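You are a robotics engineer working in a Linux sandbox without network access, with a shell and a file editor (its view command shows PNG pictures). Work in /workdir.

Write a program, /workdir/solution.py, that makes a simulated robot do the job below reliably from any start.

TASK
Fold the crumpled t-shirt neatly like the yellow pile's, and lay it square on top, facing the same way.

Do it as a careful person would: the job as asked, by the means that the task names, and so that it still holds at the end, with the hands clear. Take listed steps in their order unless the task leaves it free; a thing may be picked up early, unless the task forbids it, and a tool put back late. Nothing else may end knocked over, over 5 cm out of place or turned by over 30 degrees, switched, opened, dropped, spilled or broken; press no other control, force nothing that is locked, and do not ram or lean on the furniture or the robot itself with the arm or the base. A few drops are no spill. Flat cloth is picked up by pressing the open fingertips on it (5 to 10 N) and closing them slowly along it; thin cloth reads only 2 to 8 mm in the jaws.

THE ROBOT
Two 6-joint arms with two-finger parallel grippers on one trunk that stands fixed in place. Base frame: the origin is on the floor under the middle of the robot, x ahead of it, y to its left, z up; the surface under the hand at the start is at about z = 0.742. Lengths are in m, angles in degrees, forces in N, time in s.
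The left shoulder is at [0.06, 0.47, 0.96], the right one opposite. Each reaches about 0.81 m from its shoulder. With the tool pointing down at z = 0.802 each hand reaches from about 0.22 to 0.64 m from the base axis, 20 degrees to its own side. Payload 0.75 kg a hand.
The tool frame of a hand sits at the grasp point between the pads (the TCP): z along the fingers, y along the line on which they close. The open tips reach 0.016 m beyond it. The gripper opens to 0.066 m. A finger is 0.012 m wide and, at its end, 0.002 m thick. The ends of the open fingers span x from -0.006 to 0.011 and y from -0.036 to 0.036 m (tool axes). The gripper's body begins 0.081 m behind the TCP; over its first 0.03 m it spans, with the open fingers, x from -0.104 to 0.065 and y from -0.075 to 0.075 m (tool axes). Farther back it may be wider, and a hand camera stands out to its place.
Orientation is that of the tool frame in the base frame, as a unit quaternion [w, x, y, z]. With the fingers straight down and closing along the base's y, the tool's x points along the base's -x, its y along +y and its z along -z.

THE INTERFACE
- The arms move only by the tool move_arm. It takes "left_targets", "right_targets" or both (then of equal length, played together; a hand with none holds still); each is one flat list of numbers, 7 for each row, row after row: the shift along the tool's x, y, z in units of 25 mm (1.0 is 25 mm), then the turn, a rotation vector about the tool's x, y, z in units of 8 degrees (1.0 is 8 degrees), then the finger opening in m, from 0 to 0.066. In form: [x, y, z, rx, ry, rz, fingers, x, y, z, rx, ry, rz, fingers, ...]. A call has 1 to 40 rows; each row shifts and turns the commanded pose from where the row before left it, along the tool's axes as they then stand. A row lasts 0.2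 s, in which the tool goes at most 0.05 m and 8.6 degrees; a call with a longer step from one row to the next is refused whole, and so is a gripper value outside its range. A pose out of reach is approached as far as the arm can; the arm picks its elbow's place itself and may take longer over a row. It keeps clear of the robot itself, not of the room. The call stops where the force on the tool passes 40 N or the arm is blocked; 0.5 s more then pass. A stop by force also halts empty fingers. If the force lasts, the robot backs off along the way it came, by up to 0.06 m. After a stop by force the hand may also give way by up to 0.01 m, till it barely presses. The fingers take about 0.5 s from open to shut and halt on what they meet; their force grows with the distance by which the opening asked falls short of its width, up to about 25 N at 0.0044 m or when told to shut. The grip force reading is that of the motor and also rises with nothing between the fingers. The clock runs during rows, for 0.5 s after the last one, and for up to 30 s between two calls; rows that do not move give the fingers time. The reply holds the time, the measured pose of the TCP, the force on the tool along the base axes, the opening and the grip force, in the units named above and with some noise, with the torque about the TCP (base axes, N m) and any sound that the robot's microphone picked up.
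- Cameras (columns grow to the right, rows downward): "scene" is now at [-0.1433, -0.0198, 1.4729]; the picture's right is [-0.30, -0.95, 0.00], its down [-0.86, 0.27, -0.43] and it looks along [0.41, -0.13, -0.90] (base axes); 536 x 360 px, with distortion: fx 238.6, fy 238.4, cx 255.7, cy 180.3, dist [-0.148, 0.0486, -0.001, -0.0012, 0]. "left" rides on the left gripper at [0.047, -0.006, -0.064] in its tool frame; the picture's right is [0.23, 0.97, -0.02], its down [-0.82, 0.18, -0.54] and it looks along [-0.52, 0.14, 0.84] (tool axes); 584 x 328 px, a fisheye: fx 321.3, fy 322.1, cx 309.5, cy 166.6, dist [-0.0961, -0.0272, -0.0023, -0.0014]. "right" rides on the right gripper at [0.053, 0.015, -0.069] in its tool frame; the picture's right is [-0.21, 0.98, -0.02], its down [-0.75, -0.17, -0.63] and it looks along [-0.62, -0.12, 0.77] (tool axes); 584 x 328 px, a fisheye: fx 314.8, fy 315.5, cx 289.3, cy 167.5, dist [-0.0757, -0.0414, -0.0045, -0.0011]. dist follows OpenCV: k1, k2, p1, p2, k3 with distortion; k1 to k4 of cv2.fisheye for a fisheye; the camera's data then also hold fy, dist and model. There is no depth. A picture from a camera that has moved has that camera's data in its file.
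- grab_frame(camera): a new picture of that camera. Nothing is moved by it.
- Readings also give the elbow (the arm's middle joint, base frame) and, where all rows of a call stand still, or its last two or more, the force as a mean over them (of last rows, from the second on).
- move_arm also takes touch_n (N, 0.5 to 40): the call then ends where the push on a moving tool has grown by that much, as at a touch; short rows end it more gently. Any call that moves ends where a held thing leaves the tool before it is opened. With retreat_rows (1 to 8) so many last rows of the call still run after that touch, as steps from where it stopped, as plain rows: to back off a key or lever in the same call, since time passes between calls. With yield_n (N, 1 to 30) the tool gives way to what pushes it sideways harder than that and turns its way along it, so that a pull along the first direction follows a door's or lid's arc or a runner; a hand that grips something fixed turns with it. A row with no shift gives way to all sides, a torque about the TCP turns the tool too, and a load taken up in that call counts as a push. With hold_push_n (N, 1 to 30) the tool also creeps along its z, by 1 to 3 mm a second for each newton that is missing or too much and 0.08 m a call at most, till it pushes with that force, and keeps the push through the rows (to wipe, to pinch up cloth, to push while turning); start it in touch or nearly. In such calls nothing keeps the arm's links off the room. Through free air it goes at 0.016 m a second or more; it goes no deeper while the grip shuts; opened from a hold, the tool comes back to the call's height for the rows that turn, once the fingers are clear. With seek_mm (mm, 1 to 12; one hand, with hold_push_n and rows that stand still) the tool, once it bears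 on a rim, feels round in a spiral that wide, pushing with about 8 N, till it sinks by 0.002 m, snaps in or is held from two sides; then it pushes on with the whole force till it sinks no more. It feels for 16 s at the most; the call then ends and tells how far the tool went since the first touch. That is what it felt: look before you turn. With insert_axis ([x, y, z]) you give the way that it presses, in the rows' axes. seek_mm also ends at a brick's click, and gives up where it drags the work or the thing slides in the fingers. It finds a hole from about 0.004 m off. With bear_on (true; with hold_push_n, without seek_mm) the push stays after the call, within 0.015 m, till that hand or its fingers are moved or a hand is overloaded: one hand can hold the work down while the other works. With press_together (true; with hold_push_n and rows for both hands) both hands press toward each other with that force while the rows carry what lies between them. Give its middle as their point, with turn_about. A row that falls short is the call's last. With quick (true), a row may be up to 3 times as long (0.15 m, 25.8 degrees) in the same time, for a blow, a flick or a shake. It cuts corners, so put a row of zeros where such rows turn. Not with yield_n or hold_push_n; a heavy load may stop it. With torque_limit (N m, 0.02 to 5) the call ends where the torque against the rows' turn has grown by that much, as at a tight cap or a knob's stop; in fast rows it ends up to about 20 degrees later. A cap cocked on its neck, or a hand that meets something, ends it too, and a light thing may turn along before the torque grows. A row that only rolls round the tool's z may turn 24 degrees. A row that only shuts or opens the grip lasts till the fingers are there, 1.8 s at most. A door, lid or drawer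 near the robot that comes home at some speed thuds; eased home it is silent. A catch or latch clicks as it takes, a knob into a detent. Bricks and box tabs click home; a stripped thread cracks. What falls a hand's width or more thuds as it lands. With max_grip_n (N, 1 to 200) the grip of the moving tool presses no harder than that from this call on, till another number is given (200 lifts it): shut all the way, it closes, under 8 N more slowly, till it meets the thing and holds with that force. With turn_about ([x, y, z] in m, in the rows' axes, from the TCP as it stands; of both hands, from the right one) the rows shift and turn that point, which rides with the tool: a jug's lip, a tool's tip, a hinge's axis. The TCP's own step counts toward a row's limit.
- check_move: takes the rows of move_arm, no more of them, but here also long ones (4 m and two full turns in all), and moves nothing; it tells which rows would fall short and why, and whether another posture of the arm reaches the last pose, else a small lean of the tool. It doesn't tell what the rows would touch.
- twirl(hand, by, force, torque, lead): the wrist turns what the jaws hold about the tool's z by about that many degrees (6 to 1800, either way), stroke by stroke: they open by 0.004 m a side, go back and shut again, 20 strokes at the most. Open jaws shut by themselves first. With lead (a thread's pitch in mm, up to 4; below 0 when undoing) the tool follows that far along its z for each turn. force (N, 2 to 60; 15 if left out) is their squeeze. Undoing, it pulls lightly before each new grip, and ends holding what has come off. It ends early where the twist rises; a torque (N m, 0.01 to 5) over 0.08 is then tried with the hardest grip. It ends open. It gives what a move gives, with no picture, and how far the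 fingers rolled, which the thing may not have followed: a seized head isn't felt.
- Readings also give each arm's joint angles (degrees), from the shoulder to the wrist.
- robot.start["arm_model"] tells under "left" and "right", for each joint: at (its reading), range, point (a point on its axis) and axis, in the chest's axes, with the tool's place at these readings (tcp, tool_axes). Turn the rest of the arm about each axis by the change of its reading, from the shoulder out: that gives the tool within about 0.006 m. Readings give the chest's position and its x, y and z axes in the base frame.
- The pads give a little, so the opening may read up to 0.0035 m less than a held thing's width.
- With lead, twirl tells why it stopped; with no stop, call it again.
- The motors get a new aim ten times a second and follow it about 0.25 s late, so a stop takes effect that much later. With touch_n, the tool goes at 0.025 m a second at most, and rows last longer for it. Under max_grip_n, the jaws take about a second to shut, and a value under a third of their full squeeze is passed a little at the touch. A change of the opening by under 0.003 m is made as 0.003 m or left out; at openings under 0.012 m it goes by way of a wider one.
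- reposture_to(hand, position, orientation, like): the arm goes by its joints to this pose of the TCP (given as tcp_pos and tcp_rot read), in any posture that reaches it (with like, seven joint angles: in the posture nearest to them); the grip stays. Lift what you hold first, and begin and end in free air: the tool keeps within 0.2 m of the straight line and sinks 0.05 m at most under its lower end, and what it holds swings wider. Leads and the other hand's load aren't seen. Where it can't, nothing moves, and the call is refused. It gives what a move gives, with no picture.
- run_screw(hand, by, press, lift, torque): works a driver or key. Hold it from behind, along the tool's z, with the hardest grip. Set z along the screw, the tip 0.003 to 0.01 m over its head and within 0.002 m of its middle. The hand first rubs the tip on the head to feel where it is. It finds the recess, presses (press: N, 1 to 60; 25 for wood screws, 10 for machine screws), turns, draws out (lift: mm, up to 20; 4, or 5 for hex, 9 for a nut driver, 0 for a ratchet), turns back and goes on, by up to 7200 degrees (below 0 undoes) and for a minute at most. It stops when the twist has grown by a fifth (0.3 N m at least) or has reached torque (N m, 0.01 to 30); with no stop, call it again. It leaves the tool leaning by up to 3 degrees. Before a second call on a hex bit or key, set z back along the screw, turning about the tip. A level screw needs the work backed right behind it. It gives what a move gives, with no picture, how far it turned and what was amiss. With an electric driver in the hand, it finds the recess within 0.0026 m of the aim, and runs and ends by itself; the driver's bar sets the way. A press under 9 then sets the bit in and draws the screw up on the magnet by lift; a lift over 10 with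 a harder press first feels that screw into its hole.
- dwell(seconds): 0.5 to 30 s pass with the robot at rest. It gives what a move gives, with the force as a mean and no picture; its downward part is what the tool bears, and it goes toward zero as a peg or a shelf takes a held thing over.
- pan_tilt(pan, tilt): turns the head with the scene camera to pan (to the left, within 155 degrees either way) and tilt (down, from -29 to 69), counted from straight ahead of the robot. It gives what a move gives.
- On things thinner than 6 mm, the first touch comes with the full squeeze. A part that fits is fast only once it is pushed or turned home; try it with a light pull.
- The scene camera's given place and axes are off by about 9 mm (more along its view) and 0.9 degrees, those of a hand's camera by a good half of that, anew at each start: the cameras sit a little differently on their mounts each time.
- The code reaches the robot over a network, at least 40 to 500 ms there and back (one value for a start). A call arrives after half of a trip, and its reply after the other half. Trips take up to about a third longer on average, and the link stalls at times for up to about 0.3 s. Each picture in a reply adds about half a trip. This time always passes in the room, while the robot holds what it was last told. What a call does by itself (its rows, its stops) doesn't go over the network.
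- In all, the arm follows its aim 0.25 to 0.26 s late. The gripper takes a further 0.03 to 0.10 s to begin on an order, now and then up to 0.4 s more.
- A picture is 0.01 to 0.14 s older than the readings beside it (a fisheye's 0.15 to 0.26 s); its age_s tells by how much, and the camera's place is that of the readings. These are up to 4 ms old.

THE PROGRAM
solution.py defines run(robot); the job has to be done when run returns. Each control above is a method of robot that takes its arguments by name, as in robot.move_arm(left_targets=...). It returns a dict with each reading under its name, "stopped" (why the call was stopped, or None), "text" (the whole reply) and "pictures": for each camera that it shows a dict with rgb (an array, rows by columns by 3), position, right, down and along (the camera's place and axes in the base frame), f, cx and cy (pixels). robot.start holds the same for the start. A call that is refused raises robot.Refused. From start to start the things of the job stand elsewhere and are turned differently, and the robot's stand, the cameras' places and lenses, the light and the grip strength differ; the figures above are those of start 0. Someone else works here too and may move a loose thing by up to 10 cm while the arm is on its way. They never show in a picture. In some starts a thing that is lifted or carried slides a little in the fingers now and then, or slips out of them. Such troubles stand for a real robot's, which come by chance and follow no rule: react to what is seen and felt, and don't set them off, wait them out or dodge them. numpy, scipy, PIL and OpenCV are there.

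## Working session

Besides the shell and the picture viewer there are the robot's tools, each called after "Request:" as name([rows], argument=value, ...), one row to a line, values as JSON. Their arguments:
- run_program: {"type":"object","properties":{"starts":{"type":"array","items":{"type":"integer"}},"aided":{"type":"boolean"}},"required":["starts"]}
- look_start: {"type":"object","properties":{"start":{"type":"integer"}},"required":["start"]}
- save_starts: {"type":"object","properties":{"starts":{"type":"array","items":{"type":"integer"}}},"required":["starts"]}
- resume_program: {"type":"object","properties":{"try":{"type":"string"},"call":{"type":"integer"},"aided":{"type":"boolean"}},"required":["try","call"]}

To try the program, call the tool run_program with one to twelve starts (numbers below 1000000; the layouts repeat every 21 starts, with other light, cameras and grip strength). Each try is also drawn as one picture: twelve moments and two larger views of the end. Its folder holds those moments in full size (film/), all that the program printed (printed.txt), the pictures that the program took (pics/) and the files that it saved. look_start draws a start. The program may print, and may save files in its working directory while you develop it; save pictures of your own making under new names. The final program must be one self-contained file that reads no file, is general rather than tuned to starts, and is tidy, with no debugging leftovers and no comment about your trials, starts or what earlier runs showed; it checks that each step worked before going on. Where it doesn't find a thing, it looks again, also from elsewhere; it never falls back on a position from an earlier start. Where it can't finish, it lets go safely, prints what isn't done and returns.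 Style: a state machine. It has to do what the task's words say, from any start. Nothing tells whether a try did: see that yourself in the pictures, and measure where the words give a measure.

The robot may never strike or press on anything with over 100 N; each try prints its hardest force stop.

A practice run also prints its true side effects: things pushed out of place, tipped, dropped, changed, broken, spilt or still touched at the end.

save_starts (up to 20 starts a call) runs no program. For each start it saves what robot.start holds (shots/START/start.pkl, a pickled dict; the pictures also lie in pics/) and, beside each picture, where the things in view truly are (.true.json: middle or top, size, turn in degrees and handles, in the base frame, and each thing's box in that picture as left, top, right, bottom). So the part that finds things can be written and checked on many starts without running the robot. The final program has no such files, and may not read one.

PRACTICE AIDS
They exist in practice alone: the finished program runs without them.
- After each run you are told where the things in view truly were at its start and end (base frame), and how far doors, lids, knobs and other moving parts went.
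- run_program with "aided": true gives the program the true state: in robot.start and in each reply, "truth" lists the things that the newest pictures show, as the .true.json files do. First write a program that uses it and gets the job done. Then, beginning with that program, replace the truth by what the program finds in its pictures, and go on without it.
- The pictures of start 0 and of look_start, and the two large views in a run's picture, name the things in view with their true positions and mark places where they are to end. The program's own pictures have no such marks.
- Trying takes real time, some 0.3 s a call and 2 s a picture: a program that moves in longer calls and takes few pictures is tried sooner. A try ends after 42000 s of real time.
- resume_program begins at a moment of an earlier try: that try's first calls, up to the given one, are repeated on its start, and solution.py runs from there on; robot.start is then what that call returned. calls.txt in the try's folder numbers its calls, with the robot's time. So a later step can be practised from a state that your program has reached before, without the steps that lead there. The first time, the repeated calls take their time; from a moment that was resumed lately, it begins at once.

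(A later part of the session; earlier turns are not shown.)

View /workdir/runs/034_start2/film.png

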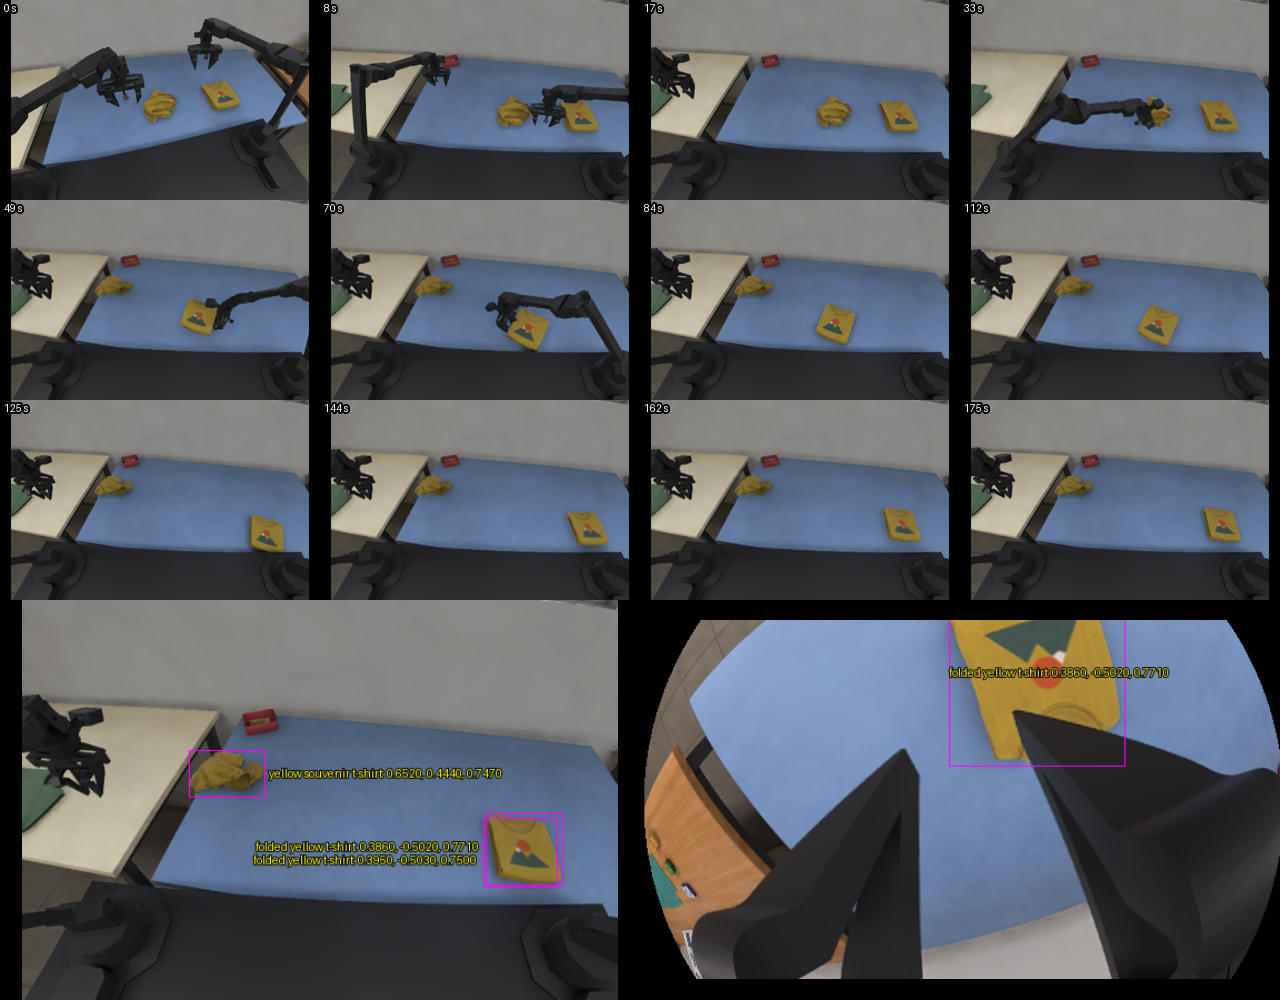

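```bash
cd /workdir && ls && wc -l src/*.py
```

```text
__pycache__
dev
m1.png
m2.png
old
pics
runs
shots
solution.py
src
start0
   65 src/00_head.py
  170 src/10_arms.py
   72 src/20_camera.py
  361 src/30_cloth.py
   44 src/35_push.py
  189 src/40_bench.py
  246 src/50_job.py
 1147 total
```

```bash
cd /workdir && cat src/00_head.py src/10_arms.py
```

```text
"""Spread out a crumpled t-shirt, fold it and lay it square on the pile of folded ones."""
import collections
import functools
import itertools

import cv2
import numpy as np
from scipy import ndimage
from scipy.optimize import least_squares
from scipy.spatial.transform import Rotation

LEFT, RIGHT = HANDS = ("left", "right")
OTHER = {LEFT: RIGHT, RIGHT: LEFT}
UP = np.array([0.0, 0.0, 1.0])


class Setback(Exception):
    """A step did not work: the job goes on from a fresh look at the table."""


class Failure(Exception):
    """The job can't be finished."""


def unit(v):
    return np.asarray(v, float) / (np.linalg.norm(v) + 1e-12)


def heading(v):
    return float(np.degrees(np.arctan2(v[1], v[0])))


def direction(angle):
    return np.array([np.cos(np.radians(angle)), np.sin(np.radians(angle))])


def turn2(angle):
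    c, s = direction(angle)
    return np.array([[c, -s], [s, c]])


def wrap(angle, period=360.0):
    return (angle + period / 2) % period - period / 2


def at(xy, z):
    return np.array([xy[0], xy[1], z], float)


class Frame:
    """A place on the table with a heading. Its own coordinates are: ahead, to the left."""

    def __init__(self, centre, facing):
        self.centre, self.facing = np.asarray(centre, float), float(facing)

    def place(self, points):
        return self.centre + np.asarray(points) @ turn2(self.facing).T

    def local(self, points):
        return (np.asarray(points) - self.centre) @ turn2(self.facing)

    def within(self, other, distance, angle):
        return np.linalg.norm(self.centre - other.centre) < distance and abs(wrap(self.facing - other.facing)) < angle


# ---------------------------------------------------------------- arms

SHOULDER = {LEFT: np.array([0.06, 0.47, 0.96]), RIGHT: np.array([0.06, -0.47, 0.96])}
UPPER_ARM, FOREARM, WRIST_TO_TCP, TIP = 0.3058, 0.30, 0.20, 0.016
LOWEST_UPPER_ARM = np.radians(11)
TIP_IN_TOOL = np.array([0.002, 0.0, TIP])
STAND_EDGE = 0.245      # the fingertips stay ahead of this x when low, clear of the robot's stand
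MAX_PITCH = 44          # leaning farther, the hand's body would touch the table
FINGER_TAPER = 12       # leaning by this much, a finger's flank stands upright
SHUT, WIDE = 0.0, 0.066


def waypoint(xy, z, yaw, pitch, opening, roll=0.0):
    """A place of the fingertips. Yaw heads square to the closing line; they lean that way by pitch, to its left by roll."""
    return np.array([xy[0], xy[1], z, yaw, pitch, opening, roll], float)


def changed(point, xy=None, z=None, yaw=None, pitch=None, opening=None, roll=None):
    old = (point[:2], *point[2:])
    return waypoint(*(o if n is None else n for o, n in zip(old, (xy, z, yaw, pitch, opening, roll))))


def bearing(hand, xy):
    return heading(np.asarray(xy[:2]) - SHOULDER[hand][:2])


def leaning(toward, angles):
    axis = at(direction(toward - 90), 0)
    return Rotation.from_rotvec(np.multiply.outer(np.radians(angles), axis)).as_matrix()


def tool_axes(yaw, pitch):
    c, s = direction(yaw)
    return leaning(yaw, pitch) @ np.array([[-c, -s, 0], [-s, c, 0], [0, 0, -1]])


def spare_reach(hand, tip, rot):
    wrist = tip - (WRIST_TO_TCP + TIP) * rot[..., 2] - SHOULDER[hand]
    out, up = np.hypot(wrist[..., 0], wrist[..., 1]), wrist[..., 2]
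    rise = np.maximum(np.arctan2(up, out), LOWEST_UPPER_ARM)
    beyond_elbow = np.hypot(out - UPPER_ARM * np.cos(rise), up - UPPER_ARM * np.sin(rise))
    return FOREARM - beyond_elbow - 0.014


def tool_pose(hand, point):
    """TCP place and axes for a waypoint; the hand leans outward as far as its reach calls for."""
    tip, (yaw, pitch, _, roll) = point[:3], point[3:]
    rot = leaning(yaw + 90, roll) @ tool_axes(yaw, pitch)
    if spare_reach(hand, tip, rot) < 0:
        out, angles = bearing(hand, tip), np.arange(0.0, 130.0, 2.0)
        spare = spare_reach(hand, tip, leaning(out, angles) @ rot)
        best = int(spare.argmax()) + 1
        rot = leaning(out, np.interp(0, np.maximum.accumulate(spare[:best]), angles[:best])) @ rot
        tip = tip + at(1.3 * min(spare.max(), 0) * direction(out), 0)
    return tip - rot @ TIP_IN_TOOL, rot


def stance(hand, tip, yaw=None, pitch=0.0):
    """The yaw and pitch nearest to those wished that set both fingertips down at a place, or None."""
    out = bearing(hand, tip)
    wish = out if yaw is None else yaw
    if tip[0] < STAND_EDGE:
        return None
    options = []
    pitches = np.arange(-MAX_PITCH, MAX_PITCH + 1.0, 2.0)
    for y in wish + np.arange(-90.0, 91.0, 5.0):
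        fits = pitches[spare_reach(hand, tip, tool_axes(y, pitches)) >= 0]
        if len(fits) and abs(y - out) < 160:
            p = fits[np.abs(fits - pitch).argmin()]
            options.append(((y - wish) ** 2 + 3 * (p - pitch) ** 2, y, p))
    return min(options)[1:] if options else None


class Arms:
    """Moves the hands along waypoints given in the base frame."""

    def __init__(self, robot):
        self.robot, self.reading = robot, robot.start
        self.offset = {hand: np.zeros(2) for hand in HANDS}
        self.sent = {hand: self.read_pose(hand) for hand in HANDS}
        self.goal = {}
        for hand in HANDS:
            tip = self.tip(hand)
            self.goal[hand] = waypoint(tip, tip[2], heading(self.sent[hand][1][:, 1]) - 90, 0, min(self.width(hand), WIDE))

    def read_pose(self, hand):
        w, x, y, z = self.reading[hand + "_tcp_rot"]
        return np.array(self.reading[hand + "_tcp_pos"]), Rotation.from_quat([x, y, z, w]).as_matrix()

    def tip(self, hand):
        pos, rot = self.read_pose(hand)
        return pos + rot @ TIP_IN_TOOL + at(self.offset[hand], 0)

    def width(self, hand):
        return self.reading[hand + "_gripper_width"]

    def force(self, hand):
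        return np.array(self.reading[hand + "_ft_force"])

    def holds(self, hand):
        return self.goal[hand][5] == SHUT and 0.0007 < self.width(hand) < 0.03

    def move(self, paths, speed=0.22, smooth=False, **options):
        """Plays the hands' paths together. Returns whether they were followed to the end."""
        spin = 22.0 if options.get("quick") else 7.5
        paths = {hand: np.array([self.goal[hand], *path]) for hand, path in paths.items()}
        count = len(next(iter(paths.values())))
        pieces = [slice(0, count)] if smooth else [slice(i, i + 2) for i in range(count - 1)]
        steps = []
        for piece in pieces:
            steps += self.sampled({hand: path[piece] for hand, path in paths.items()}, 0.2 * speed, spin)
        return self.play(steps, **options)

    @staticmethod
    def sampled(paths, stride, spin):
        """One waypoint a row for each hand, evenly paced."""
        def along(path, t):
            i = min(int(t), len(path) - 2)
            return changed(path[i] + (t - i) * (path[i + 1] - path[i]), opening=path[i + 1][5])

        last = len(next(iter(paths.values()))) - 1
        fine = np.linspace(0, last, max(4 * last, 24) + 1)
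        cost = np.full(len(fine) - 1, 1e-6)
        for hand, path in paths.items():
            places, axes = zip(*(tool_pose(hand, along(path, t)) for t in fine))
            rots = Rotation.from_matrix(np.array(axes))
            cost = np.maximum(cost, np.linalg.norm(np.diff(places, axis=0), axis=1) / stride)
            cost = np.maximum(cost, np.degrees((rots[:-1].inv() * rots[1:]).magnitude()) / spin)
        total = np.r_[0, np.cumsum(cost)]
        times = np.interp(np.linspace(0, total[-1], int(np.ceil(total[-1])) + 1)[1:], total, fine)
        return [{hand: along(path, t) for hand, path in paths.items()} for t in times]

    def play(self, steps, **options):
        """Sends one row for each step, or more where a step is too long for one."""
        scale = 3 if options.get("quick") else 1
        hands = list(steps[0])
        rows = {hand: [] for hand in hands}
        for step in steps:
            moves = {}
            for hand in hands:
                pos, rot = tool_pose(hand, step[hand])
                moves[hand] = (pos - at(self.offset[hand], 0) - self.sent[hand][0],
                               Rotation.from_matrix(self.sent[hand][1].T @ rot).as_rotvec(degrees=True))
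            parts = int(max(max(np.linalg.norm(s) / 0.049, np.linalg.norm(t) / 8.4) for s, t in moves.values()) / scale) + 1
            for hand, (shift, turn) in moves.items():
                for _ in range(parts):
                    pos, rot = self.sent[hand]
                    rows[hand].append([*(rot.T @ shift / parts / 0.025), *(turn / parts / 8), step[hand][5]])
                    self.sent[hand] = pos + shift / parts, rot @ Rotation.from_rotvec(turn / parts, degrees=True).as_matrix()
                self.goal[hand] = step[hand]
        for first in range(0, len(rows[hands[0]]), 40):
            targets = {hand + "_targets": np.ravel(rows[hand][first:first + 40]).tolist() for hand in hands}
            try:
                self.reading = self.robot.move_arm(**targets, **options)
            except self.robot.Refused as refusal:
                self.resume_from_readings(hands)
                raise Setback(f"a move was refused ({refusal})") from None
            astray = [hand for hand in hands if self.reading["stopped"] or f"{hand} hand out of reach" in self.reading["text"]]
            if astray:
                self.resume_from_readings(hands)
                return False
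        return True

    def resume_from_readings(self, hands):
        for hand in hands:
            self.sent[hand] = self.read_pose(hand)
            tip = self.tip(hand)
            self.goal[hand] = changed(self.goal[hand], xy=tip, z=tip[2])
```

```bash
cd /workdir && cat src/35_push.py src/40_bench.py
```

```text
# ---------------------------------------------------------------- sliding the pile

class Push:
    """A steady push by the right hand's two fingertips on one side of a box, which takes it to another frame."""

    def __init__(self, box, goal):
        self.box, self.end = box, Box(goal.centre, goal.facing, box.size)
        self.turn = wrap(goal.facing - box.facing)
        way = Frame(box.centre, box.facing + self.turn / 2).local(goal.centre)
        self.length, self.toward = np.linalg.norm(way), 90 * round(heading(way) / 90)
        drift = np.radians(heading(way) - self.toward)
        self.depth, breadth = np.roll(box.size, self.toward // 90) / 2
        # The table's friction has its line of action between the fingertips, so the box stays square to them.
        lever = box.size.prod() / 7 * np.radians(self.turn) / max(self.length, 1e-4)
        self.offset = -self.depth * np.tan(drift) - lever / np.cos(drift)
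        self.strain = max(abs(drift) / np.radians(25), abs(self.offset) / (breadth - 0.06))

    def fingers(self, share, gap=0.0):
        """The fingertips' frame after a share of the way, a gap short of the box."""
        centre = self.box.centre + share * turn2((share - 1) * self.turn / 2) @ (self.end.centre - self.box.centre)
        frame = Frame(centre, self.box.facing + self.toward + share * self.turn)
        return Frame(frame.place([-self.depth - gap, self.offset]), frame.facing)

    def cost(self):
        ends = np.array([self.fingers(0, 0.025).centre, self.fingers(1, 0.02).centre])
        reachable = ends[:, 0].min() > STAND_EDGE + 0.01 and np.linalg.norm(ends - SHOULDER[RIGHT][:2], axis=1).max() < 0.62
        return 1 + 2 * self.length + 1.5 * self.strain ** 4 + 100 * (not reachable)


def next_push(box, goal, leftmost):
    """The first of the one or two pushes that take a box to a goal most surely."""
    def cost(stop):
        first = Push(box, stop)
        return first.cost() + (0 if stop.within(goal, 0.005, 2) else Push(first.end, goal).cost())

    low, high = np.sort([box.centre, goal.centre], axis=0)
    low, high = low - [0, 0.06], np.minimum(high + 0.06, [1, max(high[1], leftmost)])
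    turns = np.linspace(-1, 1, 5)
    stops = [Frame(goal.centre + (dx, dy), goal.facing + 1.9 * turn) for dx in (0, -0.003, 0.003) for dy in (0, -0.003, 0.003) for turn in turns]
    stops += [Frame((x, y), goal.facing + wrap(box.facing - goal.facing) * (0.5 + turn))
              for x in np.arange(low[0], high[0], 0.015) for y in np.arange(low[1], high[1], 0.025) for turn in turns]
    return Push(box, goal if Push(box, goal).cost() < 2.5 else min(stops, key=cost))


# ---------------------------------------------------------------- looking, touching, pinching

ROUGH_TABLE_Z, PILE_HEIGHT = 0.742, 0.04
PARKED = {LEFT: waypoint((0.27, 0.52), 1.04, 0, 0, WIDE), RIGHT: waypoint((0.27, -0.60), 1.06, 0, 0, WIDE)}
SIGHTING_PLACES = [{LEFT: (0.30, 0.38), RIGHT: (0.32, -0.48)}, {LEFT: (0.55, 0.33), RIGHT: (0.30, -0.22)},
                   {LEFT: (0.42, 0.30), RIGHT: (0.35, -0.03)}, {LEFT: (0.45, 0.10), RIGHT: (0.52, -0.25)},
                   {LEFT: (0.29, 0.10), RIGHT: (0.58, -0.48)}]
BRISK = {"speed": 0.4, "quick": True}


class Bench:
    """The robot at the table: what it has measured there and its basic handling of cloth."""

    def __init__(self, robot):
        self.robot, self.arms = robot, Arms(robot)
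        self.cam = self.pile = None
        self.table_z = ROUGH_TABLE_Z

    def picture(self):
        picture = self.robot.grab_frame(camera="scene")["pictures"]["scene"]
        return {**(self.cam or picture), "rgb": picture["rgb"]}

    def over(self, xy, height, yaw, pitch=0.0, opening=SHUT, roll=0.0):
        return waypoint(xy, self.table_z + height, yaw, pitch, opening, roll)

    def grip(self, hand, xy, yaw=None, pitch=0.0, opening=0.035):
        """The open fingertips set on the table at a place, or None if the hand can't do that."""
        if STAND_EDGE - 0.02 < xy[0] < STAND_EDGE:
            xy = (STAND_EDGE, xy[1])
        pose = stance(hand, at(xy, self.table_z), yaw, pitch)
        return pose and self.over(xy, 0, *pose, opening)

    def go(self, paths, leeway=0.0, **options):
        """Follows the paths; leeway is how far short of their ends the arms' reach may leave the hands."""
        arms = self.arms
        if not arms.move(paths, **options):
            short = max(np.linalg.norm(arms.tip(hand) - path[-1][:3]) for hand, path in paths.items())
            if arms.reading["stopped"] or short > leeway:
                raise Setback(f"a move fell short ({arms.reading['stopped'] or 'out of reach'})")

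    def carry(self, paths, speed=0.15):
        self.go(paths, leeway=0.07, speed=speed, smooth=True)
        if not all(self.arms.holds(hand) for hand in paths):
            raise Setback("the cloth slipped out of the fingers")

    def park(self):
        """Takes the open hands out of the camera's way."""
        goal = self.arms.goal
        away = [hand for hand in HANDS if goal[hand][5] != SHUT and np.linalg.norm(goal[hand][:3] - PARKED[hand][:3]) > 0.01]
        if away:
            self.go({hand: [changed(goal[hand], z=max(goal[hand][2], self.table_z + 0.14)),
                            changed(PARKED[hand], opening=goal[hand][5])] for hand in away}, **BRISK)

    def look(self, thickness=0.006):
        """Finds the pile anew, where it shows. Returns the shirt that lies beside it, or None."""
        self.park()
        cam, top = self.picture(), self.table_z + PILE_HEIGHT
        piles = find_piles(TopView(cam, top))
        if self.pile:
            piles = [pile for pile in piles if np.linalg.norm(pile.centre - self.pile.centre) < 0.13] + [self.pile]
        if not piles:
            raise Setback("the pile is not in view")
        self.pile, view = piles[0], TopView(cam, self.table_z + thickness)
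        pieces = view.cloth(leave_out=grown(self.pile.cover(view, self.table_z, top), 2))
        return Shirt(view, pieces[0]) if pieces else None

    def calibrate(self):
        """Shows the fingertips to the scene camera at several places to find its true pose."""
        self.cam = None
        self.arms.offset = {hand: np.zeros(2) for hand in HANDS}
        self.park()
        empty, sightings = self.picture(), []
        for places in SIGHTING_PLACES:
            self.go({hand: [self.over(xy, 0.115, 0, 0, WIDE)] for hand, xy in places.items()})
            cam = self.picture()
            for hand in HANDS:
                pos, rot = self.arms.read_pose(hand)
                shift = find_fingers(cam, empty["rgb"], pos, rot, self.arms.width(hand))
                if shift is not None:
                    sightings.append((hand, self.arms.tip(hand), project(cam, self.arms.tip(hand)) + shift))
        if min(sum(s[0] == hand for s in sightings) for hand in HANDS) < 3:
            raise Setback("the fingertips were not seen")
        cam, offset, misfit = fit_camera(empty, sightings)
        if misfit > 2:
            raise Setback("the fingertips' sightings don't agree")
        self.cam, self.arms.offset = cam, offset

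    def touch(self, hand, xy, highest, lowest):
        """The height of what lies at a place, by two touches that agree."""
        pose = stance(hand, at(xy, self.table_z + lowest))
        if pose is None:
            raise Setback("a place to touch is out of reach")
        self.go({hand: [self.over(xy, highest + 0.06, *pose, 0.03), self.over(xy, highest, *pose, 0.03)]})
        heights = [np.inf]
        for _ in range(8):
            if self.arms.move({hand: [self.over(xy, lowest, *pose, 0.03)]}, touch_n=4):
                break
            heights.append(self.arms.tip(hand)[2])
            if abs(heights[-1] - heights[-2]) < 0.0015:
                return heights[-1]
        raise Setback("nothing was felt where a surface should be")

    def pinch(self, grips):
        """Presses the open fingertips on the cloth at a waypoint for each hand, and shuts them along it."""
        arms = self.arms

        def above(hand, lift, correction=(0, 0)):
            grip = grips[hand]
            lower_tip = grip[5] / 2 * abs(tool_pose(hand, grip)[1][2, 1])
            return changed(grip, xy=grip[:2] + correction, z=grip[2] + lower_tip + lift)

        self.go({hand: [above(hand, 0.10)] for hand in grips}, **BRISK)
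        self.go({hand: [above(hand, 0.03)] for hand in grips})
        lag = {hand: above(hand, 0.03)[:3] - arms.tip(hand) for hand in grips}
        skid = {hand: 0.003 * direction(bearing(hand, grips[hand])) for hand in grips}
        self.go({hand: [above(hand, 0.003 + lag[hand][2], lag[hand][:2] - skid[hand])] for hand in grips}, speed=0.08)
        still = {hand: arms.goal[hand] for hand in grips}
        shut = {hand: changed(still[hand], opening=SHUT) for hand in grips}
        arms.play([still, still, still, shut, shut, shut], hold_push_n=6)
        arms.resume_from_readings(list(grips))
        if not all(arms.holds(hand) for hand in grips):
            raise Setback("a pinch came up empty")

    def pull(self):
        """How hard cloth draws the two hands together."""
        arms = self.arms
        return (arms.force(RIGHT) - arms.force(LEFT)) @ unit(arms.tip(LEFT) - arms.tip(RIGHT)) / 2

    def lay(self, end, span, *legs, upright=True):
        """Lifts cloth that both hands hold and lays it down.

        The hands stay a span apart across the frame `end`, or less if the cloth is taut before that.
        Each leg gives distances ahead of that frame with heights. Unless upright, the fingers keep their lean.
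        """
        grips = dict(self.arms.goal)
        swing = wrap(end.facing + 90 - heading(grips[LEFT] - grips[RIGHT]))
        apart = min(span, np.linalg.norm(grips[LEFT][:2] - grips[RIGHT][:2]) + 0.04)

        def point(hand, ahead, height):
            place = end.place([ahead, apart / 2 if hand == LEFT else -apart / 2])
            return self.over(place, height, grips[hand][3] + swing, 0.0 if upright else grips[hand][4])

        self.carry({hand: [changed(grip, z=grip[2] + 0.04), point(hand, *legs[0][0])] for hand, grip in grips.items()}, speed=0.18)
        while apart < span and self.pull() < 7:
            apart = min(span, apart + 0.04)
            self.carry({hand: [point(hand, *legs[0][0])] for hand in HANDS})
        for leg in legs:
            self.carry({hand: [point(hand, *place) for place in leg] for hand in HANDS})

    def push_pile(self, push):
        """Slides the pile with the flanks of the right hand's open fingers."""
        middle = push.fingers(0.5)
        out = bearing(RIGHT, middle.centre)
        half_turns = round((out - middle.facing) / 180)
        pitch = FINGER_TAPER * (-1) ** half_turns if push.toward else 0

        def point(share, gap=0.0, height=0.008):
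            fingers = push.fingers(share, gap)
            return self.over(fingers.centre, height, fingers.facing + 180 * half_turns, pitch, WIDE)

        self.go({RIGHT: [point(0, 0.03, 0.15)]}, **BRISK)
        self.go({RIGHT: [point(0, 0.03)]})
        self.pile = push.end
        self.go({RIGHT: [point(share) for share in np.linspace(0, 1, 9)]}, speed=0.12, smooth=True)
        self.go({RIGHT: [point(1, 0.02), point(1, 0.025, 0.14)]})

    def withdraw(self, hands, opening=None):
        """Draws hands back along their fingers."""
        goal = self.arms.goal
        clear = {hand: goal[hand][:3] - 0.07 * tool_pose(hand, goal[hand])[1][:, 2] for hand in hands}
        self.go({hand: [changed(goal[hand], opening=opening),
                        changed(goal[hand], xy=clear[hand], z=clear[hand][2], opening=opening)] for hand in hands})

    def let_go(self, opening=0.04):
        shut = [hand for hand in HANDS if self.arms.goal[hand][5] == SHUT]
        if shut:
            self.withdraw(shut, opening)

    def set_down(self):
        """Lowers cloth that hangs from the hands onto the free part of the table, and lets go."""
        goal = self.arms.goal
        high = [hand for hand in HANDS if goal[hand][5] == SHUT and goal[hand][2] > self.table_z + 0.16]
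        if any(self.arms.holds(hand) for hand in high):
            middle = np.mean([goal[hand][:2] for hand in high], axis=0)
            shift = np.clip(middle, (0.42, 0.08), (0.48, 0.15)) - middle
            self.arms.move({hand: [changed(goal[hand], xy=goal[hand][:2] + shift, z=self.table_z + 0.08)] for hand in high})
        self.let_go()
```

```bash
cd /workdir && cat src/50_job.py
```

```text
# ---------------------------------------------------------------- the job

# Ways of laying down cloth that hangs from both hands: (distance ahead of where the hands end, height).
DRAPE = np.array([(0.38, 0.37), (0.30, 0.32), (0.18, 0.25), (0.08, 0.14), (0.0, 0.014)])
ZIGZAG = (np.array([(-0.035, 0.35), (-0.02, 0.31), (0.08, 0.23), (0.245, 0.172)]),
          np.array([(0.165, 0.14), (0.11, 0.088), (0.05, 0.038), (0.0, 0.03)]))
DOUBLE_OVER = [(0.23, 0.265), (0.22, 0.225), (0.14, 0.14), (0.05, 0.06), (0.0, 0.022)]
LONG_DRAPE = [(0.425, 0.46), (0.42, 0.39), (0.23, 0.26), (0.11, 0.14), (0.025, 0.03), (0.0, 0.014)]
FOLD_AT, Z_OPENING = 0.47, 0.052

HALVING_PLACE = Frame((0.378, 0.258), -58)      # of the halved shirt's waist
WORK_PLACE = Frame((0.372, -0.125), -15)        # of the pile while both hands have to reach it

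HEAD_POSES = [(-5, 50), (-12, 55), (3, 46)]
FREE_YAW = {LEFT: -40.0, RIGHT: 45.0}
THICKNESS = (0.006, 0.013, 0.02)    # of the shirt with no fold, with its sides folded, and folded in half
MOST_STEPS = 90


class Job:
    """The state machine: each state is a method that does one step and returns the next state."""

    def __init__(self, robot):
        self.bench = Bench(robot)
        self.visits = collections.Counter()
        self.surveyed = False
        self.folds = 0          # how many of the two folds have been made
        self.spreads = 0        # how often in a row the shirt has been laid out by one side
        self.grips = None       # where the next step takes the cloth
        self.packet = None      # the folded shirt's rectangle
        self.from_sun = None    # that rectangle in the frame of the shirt's print

    def run(self):
        state = self.survey
        while state:
            self.visits[state.__name__] += 1
            if self.visits.total() > MOST_STEPS:
                raise Failure("it took too many steps")
            try:
                state = state()
            except Setback as setback:
                print(f"{state.__name__}: {setback}")
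                state = self.recover

    @property
    def free_y(self):
        """The table is free to the left of this line."""
        return float(np.clip(self.bench.pile.corners[:, 1].max(), -0.17, -0.10))

    def recover(self):
        self.bench.set_down()
        return self.assess if self.surveyed else self.survey

    def survey(self):
        """Calibrates the camera, finds the shirt and the pile, and feels how high the table is."""
        bench = self.bench
        if self.visits["survey"] > 2 * len(HEAD_POSES):
            raise Failure("the shirt and the pile were not found")
        pan, tilt = HEAD_POSES[(self.visits["survey"] - 1) % len(HEAD_POSES)]
        bench.robot.pan_tilt(pan=pan, tilt=tilt)
        bench.calibrate()
        shirt = bench.look()
        if shirt is None:
            raise Setback("the loose shirt is not in view")
        bare = np.array([(0.40, 0.36), (0.30, 0.40), (0.52, 0.38), (0.36, 0.05)])
        bench.table_z = bench.touch(LEFT, bare[np.maximum(shirt.depth(bare), -0.08).argmin()], 0.025, -0.025)
        self.surveyed = True
        return self.assess

    def assess(self):
        """Looks at what the last step has left and chooses the next one."""
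        shirt = self.bench.look(THICKNESS[self.folds])
        if shirt is None:
            return self.inspect
        state = self.folds and (self.plan_side_folds if self.folds == 1 else self.plan_stacking)(shirt)
        if not state:
            self.folds, self.from_sun = 0, None
        return state or self.plan_half_fold(shirt) or self.plan_unfolding(shirt)

    # Unfolding

    def plan_pair(self, left, right):
        """Chooses a grip for each hand at these places. Tells whether both can be taken."""
        if left is None or right is None:
            return False
        swing = wrap(heading(left - right) - 90)
        self.grips = {hand: self.bench.grip(hand, xy, FREE_YAW[hand] + swing) for hand, xy in zip(HANDS, (left, right))}
        return abs(swing) < 110 and np.linalg.norm(left - right) > 0.15 and all(g is not None for g in self.grips.values())

    def plan_unfolding(self, shirt):
        if shirt.area < 0.4 * SHIRT_AREA and self.visits["open_heap"] < 3 and self.plan_pair(*shirt.side_corners()):
            return self.open_heap
        sides = shirt.sides()
        if self.spreads < 5:
            hems = sorted((side.hem for side in sides if side.hem is not None), key=lambda hem: -hem[1])
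            if len(hems) == 2 and self.plan_pair(*hems):
                return self.spread_by_hem
            if any(self.plan_pair(side.shoulder, side.hem) for side in sides):
                return self.spread
        corners = shirt.corners()
        first = self.visits["draw_out"] % 3
        places = [side.shoulder for side in sides if side.shoulder is not None] + corners[first:] + corners[:first]
        for hand, state in ((LEFT, self.draw_out), (RIGHT, self.fetch)):
            for xy in places + [GRID[shirt.mask].mean(0)]:
                self.grips = {hand: self.bench.grip(hand, xy)}
                if self.grips[hand] is not None:
                    return state
        raise Failure("the shirt lies out of reach")

    def lay_out(self, end, span, *legs, folds=0):
        self.bench.pinch(self.grips)
        self.folds = 0
        self.bench.lay(end, span, *legs)
        self.folds = folds
        self.bench.let_go(0.03 if folds else 0.04)
        return self.assess

    def open_heap(self):
        """Lifts the heap by a corner on each side, draws the two apart and lays it down."""
        return self.lay_out(Frame((0.355, 0.16), -20), 0.41, DRAPE * [0.95, 0.92])

    def spread(self):
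        """Hangs the shirt from the shoulder and the hem of one side and lays it out flat."""
        self.spreads += 1
        return self.lay_out(Frame((0.32, self.free_y + 0.24), 0), 0.335, DRAPE)

    def spread_by_hem(self):
        """Hangs the shirt from both ends of its hem and lays it out flat, with the collar ahead."""
        self.spreads += 1
        return self.lay_out(Frame((0.295, self.free_y + 0.31), -15), 0.268, LONG_DRAPE)

    def fetch(self):
        """Brings the shirt to where the left hand reaches it."""
        bench = self.bench
        bench.pinch(self.grips)
        lifted = changed(bench.arms.goal[RIGHT], z=bench.table_z + 0.3)
        bench.carry({RIGHT: [lifted, bench.over((0.42, 0.1), 0.4, 55), bench.over((0.42, 0.1), 0.08, 55)]})
        bench.let_go()
        return self.assess

    def draw_out(self):
        """Hangs the shirt from one corner and trails it along the table, so that the opposite corner lies farthest."""
        bench = self.bench
        self.spreads = 0
        bench.pinch(self.grips)
        lifted = changed(bench.arms.goal[LEFT], z=bench.table_z + 0.1)
        bench.carry({LEFT: [lifted, bench.over((0.44, self.free_y + 0.06), 0.52, -55)]}, speed=0.22)
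        bench.carry({LEFT: [bench.over((0.44, self.free_y + 0.55), 0.04, -55)]}, speed=0.22)
        return self.stretch

    def stretch(self):
        """Takes the trailing corner as well and lays the shirt out between the two."""
        bench = self.bench
        held, shirt = bench.arms.tip(LEFT)[:2], bench.look()
        grip = shirt and bench.grip(RIGHT, shirt.far_end(held), FREE_YAW[RIGHT])
        if grip is None or np.linalg.norm(grip[:2] - held) < 0.2:
            raise Setback("the trailing corner can't be taken")
        self.grips = {RIGHT: grip}
        return self.lay_out(Frame((0.355, 0.16), -20), np.linalg.norm(grip[:2] - held), DRAPE * [0.95, 0.92])

    # Folding

    def plan_half_fold(self, shirt):
        waist = shirt.waist()
        if waist is None:
            return None
        facing = heading(waist[0] - waist[1]) - 90
        yaws = {LEFT: facing - 90, RIGHT: facing + 90}
        self.grips = {hand: self.bench.grip(hand, xy, yaws[hand]) for hand, xy in zip(HANDS, waist)}
        if abs(facing) < 50 and all(grip is not None and abs(grip[3] - yaws[hand]) < 32 for hand, grip in self.grips.items()):
            return self.fold_in_half

    def fold_in_half(self):
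        """Lifts the shirt by its waist and lays it down with the collar's half on top."""
        span = np.linalg.norm(self.grips[LEFT][:2] - self.grips[RIGHT][:2]) + 0.008
        return self.lay_out(HALVING_PLACE, span, DOUBLE_OVER, folds=1)

    def plan_side_folds(self, shirt):
        crease = shirt.fold_line(FOLD_AT * self.bench.pile.size[1])
        if crease is None:
            return None
        along = heading(crease[0] - crease[1])
        self.grips = {hand: self.bench.grip(hand, xy, along, pitch, Z_OPENING) for hand, xy, pitch in zip(HANDS, crease, (0, 18))}
        if abs(along - 30) < 45 and all(grip is not None and abs(grip[3] - along) < 32 for grip in self.grips.values()):
            return self.fold_sides

    def fold_sides(self):
        """Lifts the shirt by one crease, so that this side falls behind it, and lays it down over the other side."""
        span = np.linalg.norm(self.grips[LEFT][:2] - self.grips[RIGHT][:2]) + 0.006
        return self.lay_out(Frame((0.51, 0.02), -48), span, *ZIGZAG, folds=2)

    # Stacking

    def plan_stacking(self, shirt):
        pile = self.bench.pile
        if shirt.sun is None:
            return None
        if self.from_sun is None:
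            box = shirt.box()
            if np.abs(box.size - pile.size).max() > 0.04 or shirt.area < 0.75 * box.size.prod():
                return None
            self.from_sun = Box(shirt.sun.local(box.centre), box.facing - shirt.sun.facing, box.size)
        self.packet = self.packet_at(shirt.sun)
        ahead, beside = pile.local(self.packet.centre)
        lined_up = beside > 0.22 and abs(ahead) < 0.012 and abs(wrap(self.packet.facing - pile.facing)) < 5
        return self.stack if lined_up or self.visits["line_up"] > 2 else self.line_up

    def packet_at(self, sun):
        return Box(sun.place(self.from_sun.centre), wrap(sun.facing + self.from_sun.facing), self.from_sun.size)

    def line_up(self):
        """Slides the folded shirt until it lies beside the pile, facing the same way."""
        pile = self.bench.pile
        places = pile.place([(0, beside) for beside in np.arange(0.25, 0.6, 0.01)])
        centre = places[np.maximum(np.linalg.norm(places - SHOULDER[LEFT][:2], axis=1), 0.64).argmin()]
        self.bench.slide(self.packet, Frame(np.maximum(centre, [0.32, -1]), pile.facing))
        return self.assess

    def stack(self):
        """Lifts the crease next to the pile and draws the shirt up onto it."""
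        bench, pile = self.bench, self.bench.pile
        edge = -self.packet.size[1] / 2
        grip = bench.over(self.packet.place([0, edge + 0.017]), 0, pile.facing, opening=WIDE)
        bench.pinch({RIGHT: grip})
        end = edge + 0.022
        path = [(grip[:2], 0.04, 10), (grip[:2], 0.11, 30), (pile.place([0, 0.08]), 0.125, 30),
                (pile.place([0, end + 0.045]), 0.125, 20), (pile.place([0, end + 0.015]), 0.095, 15), (pile.place([0, end]), 0.065, 15)]
        bench.carry({RIGHT: [bench.over(xy, height, pile.facing, roll=roll) for xy, height, roll in path]}, speed=0.12)
        bench.let_go(0.035)
        return self.inspect

    def inspect(self):
        bench = self.bench
        bench.park()
        view = TopView(bench.picture(), bench.table_z + PILE_HEIGHT + THICKNESS[2])
        for sun, _ in view.prints(view.cloth()[0]):
            packet = self.packet_at(sun)
            print("RESULT", bench.pile.local(packet.centre), wrap(packet.facing - bench.pile.facing), packet.size)


def run(robot):
    job = Job(robot)
    try:
        job.run()
    except Failure as failure:
        print(f"The shirt is not folded on the pile: {failure}.")
```

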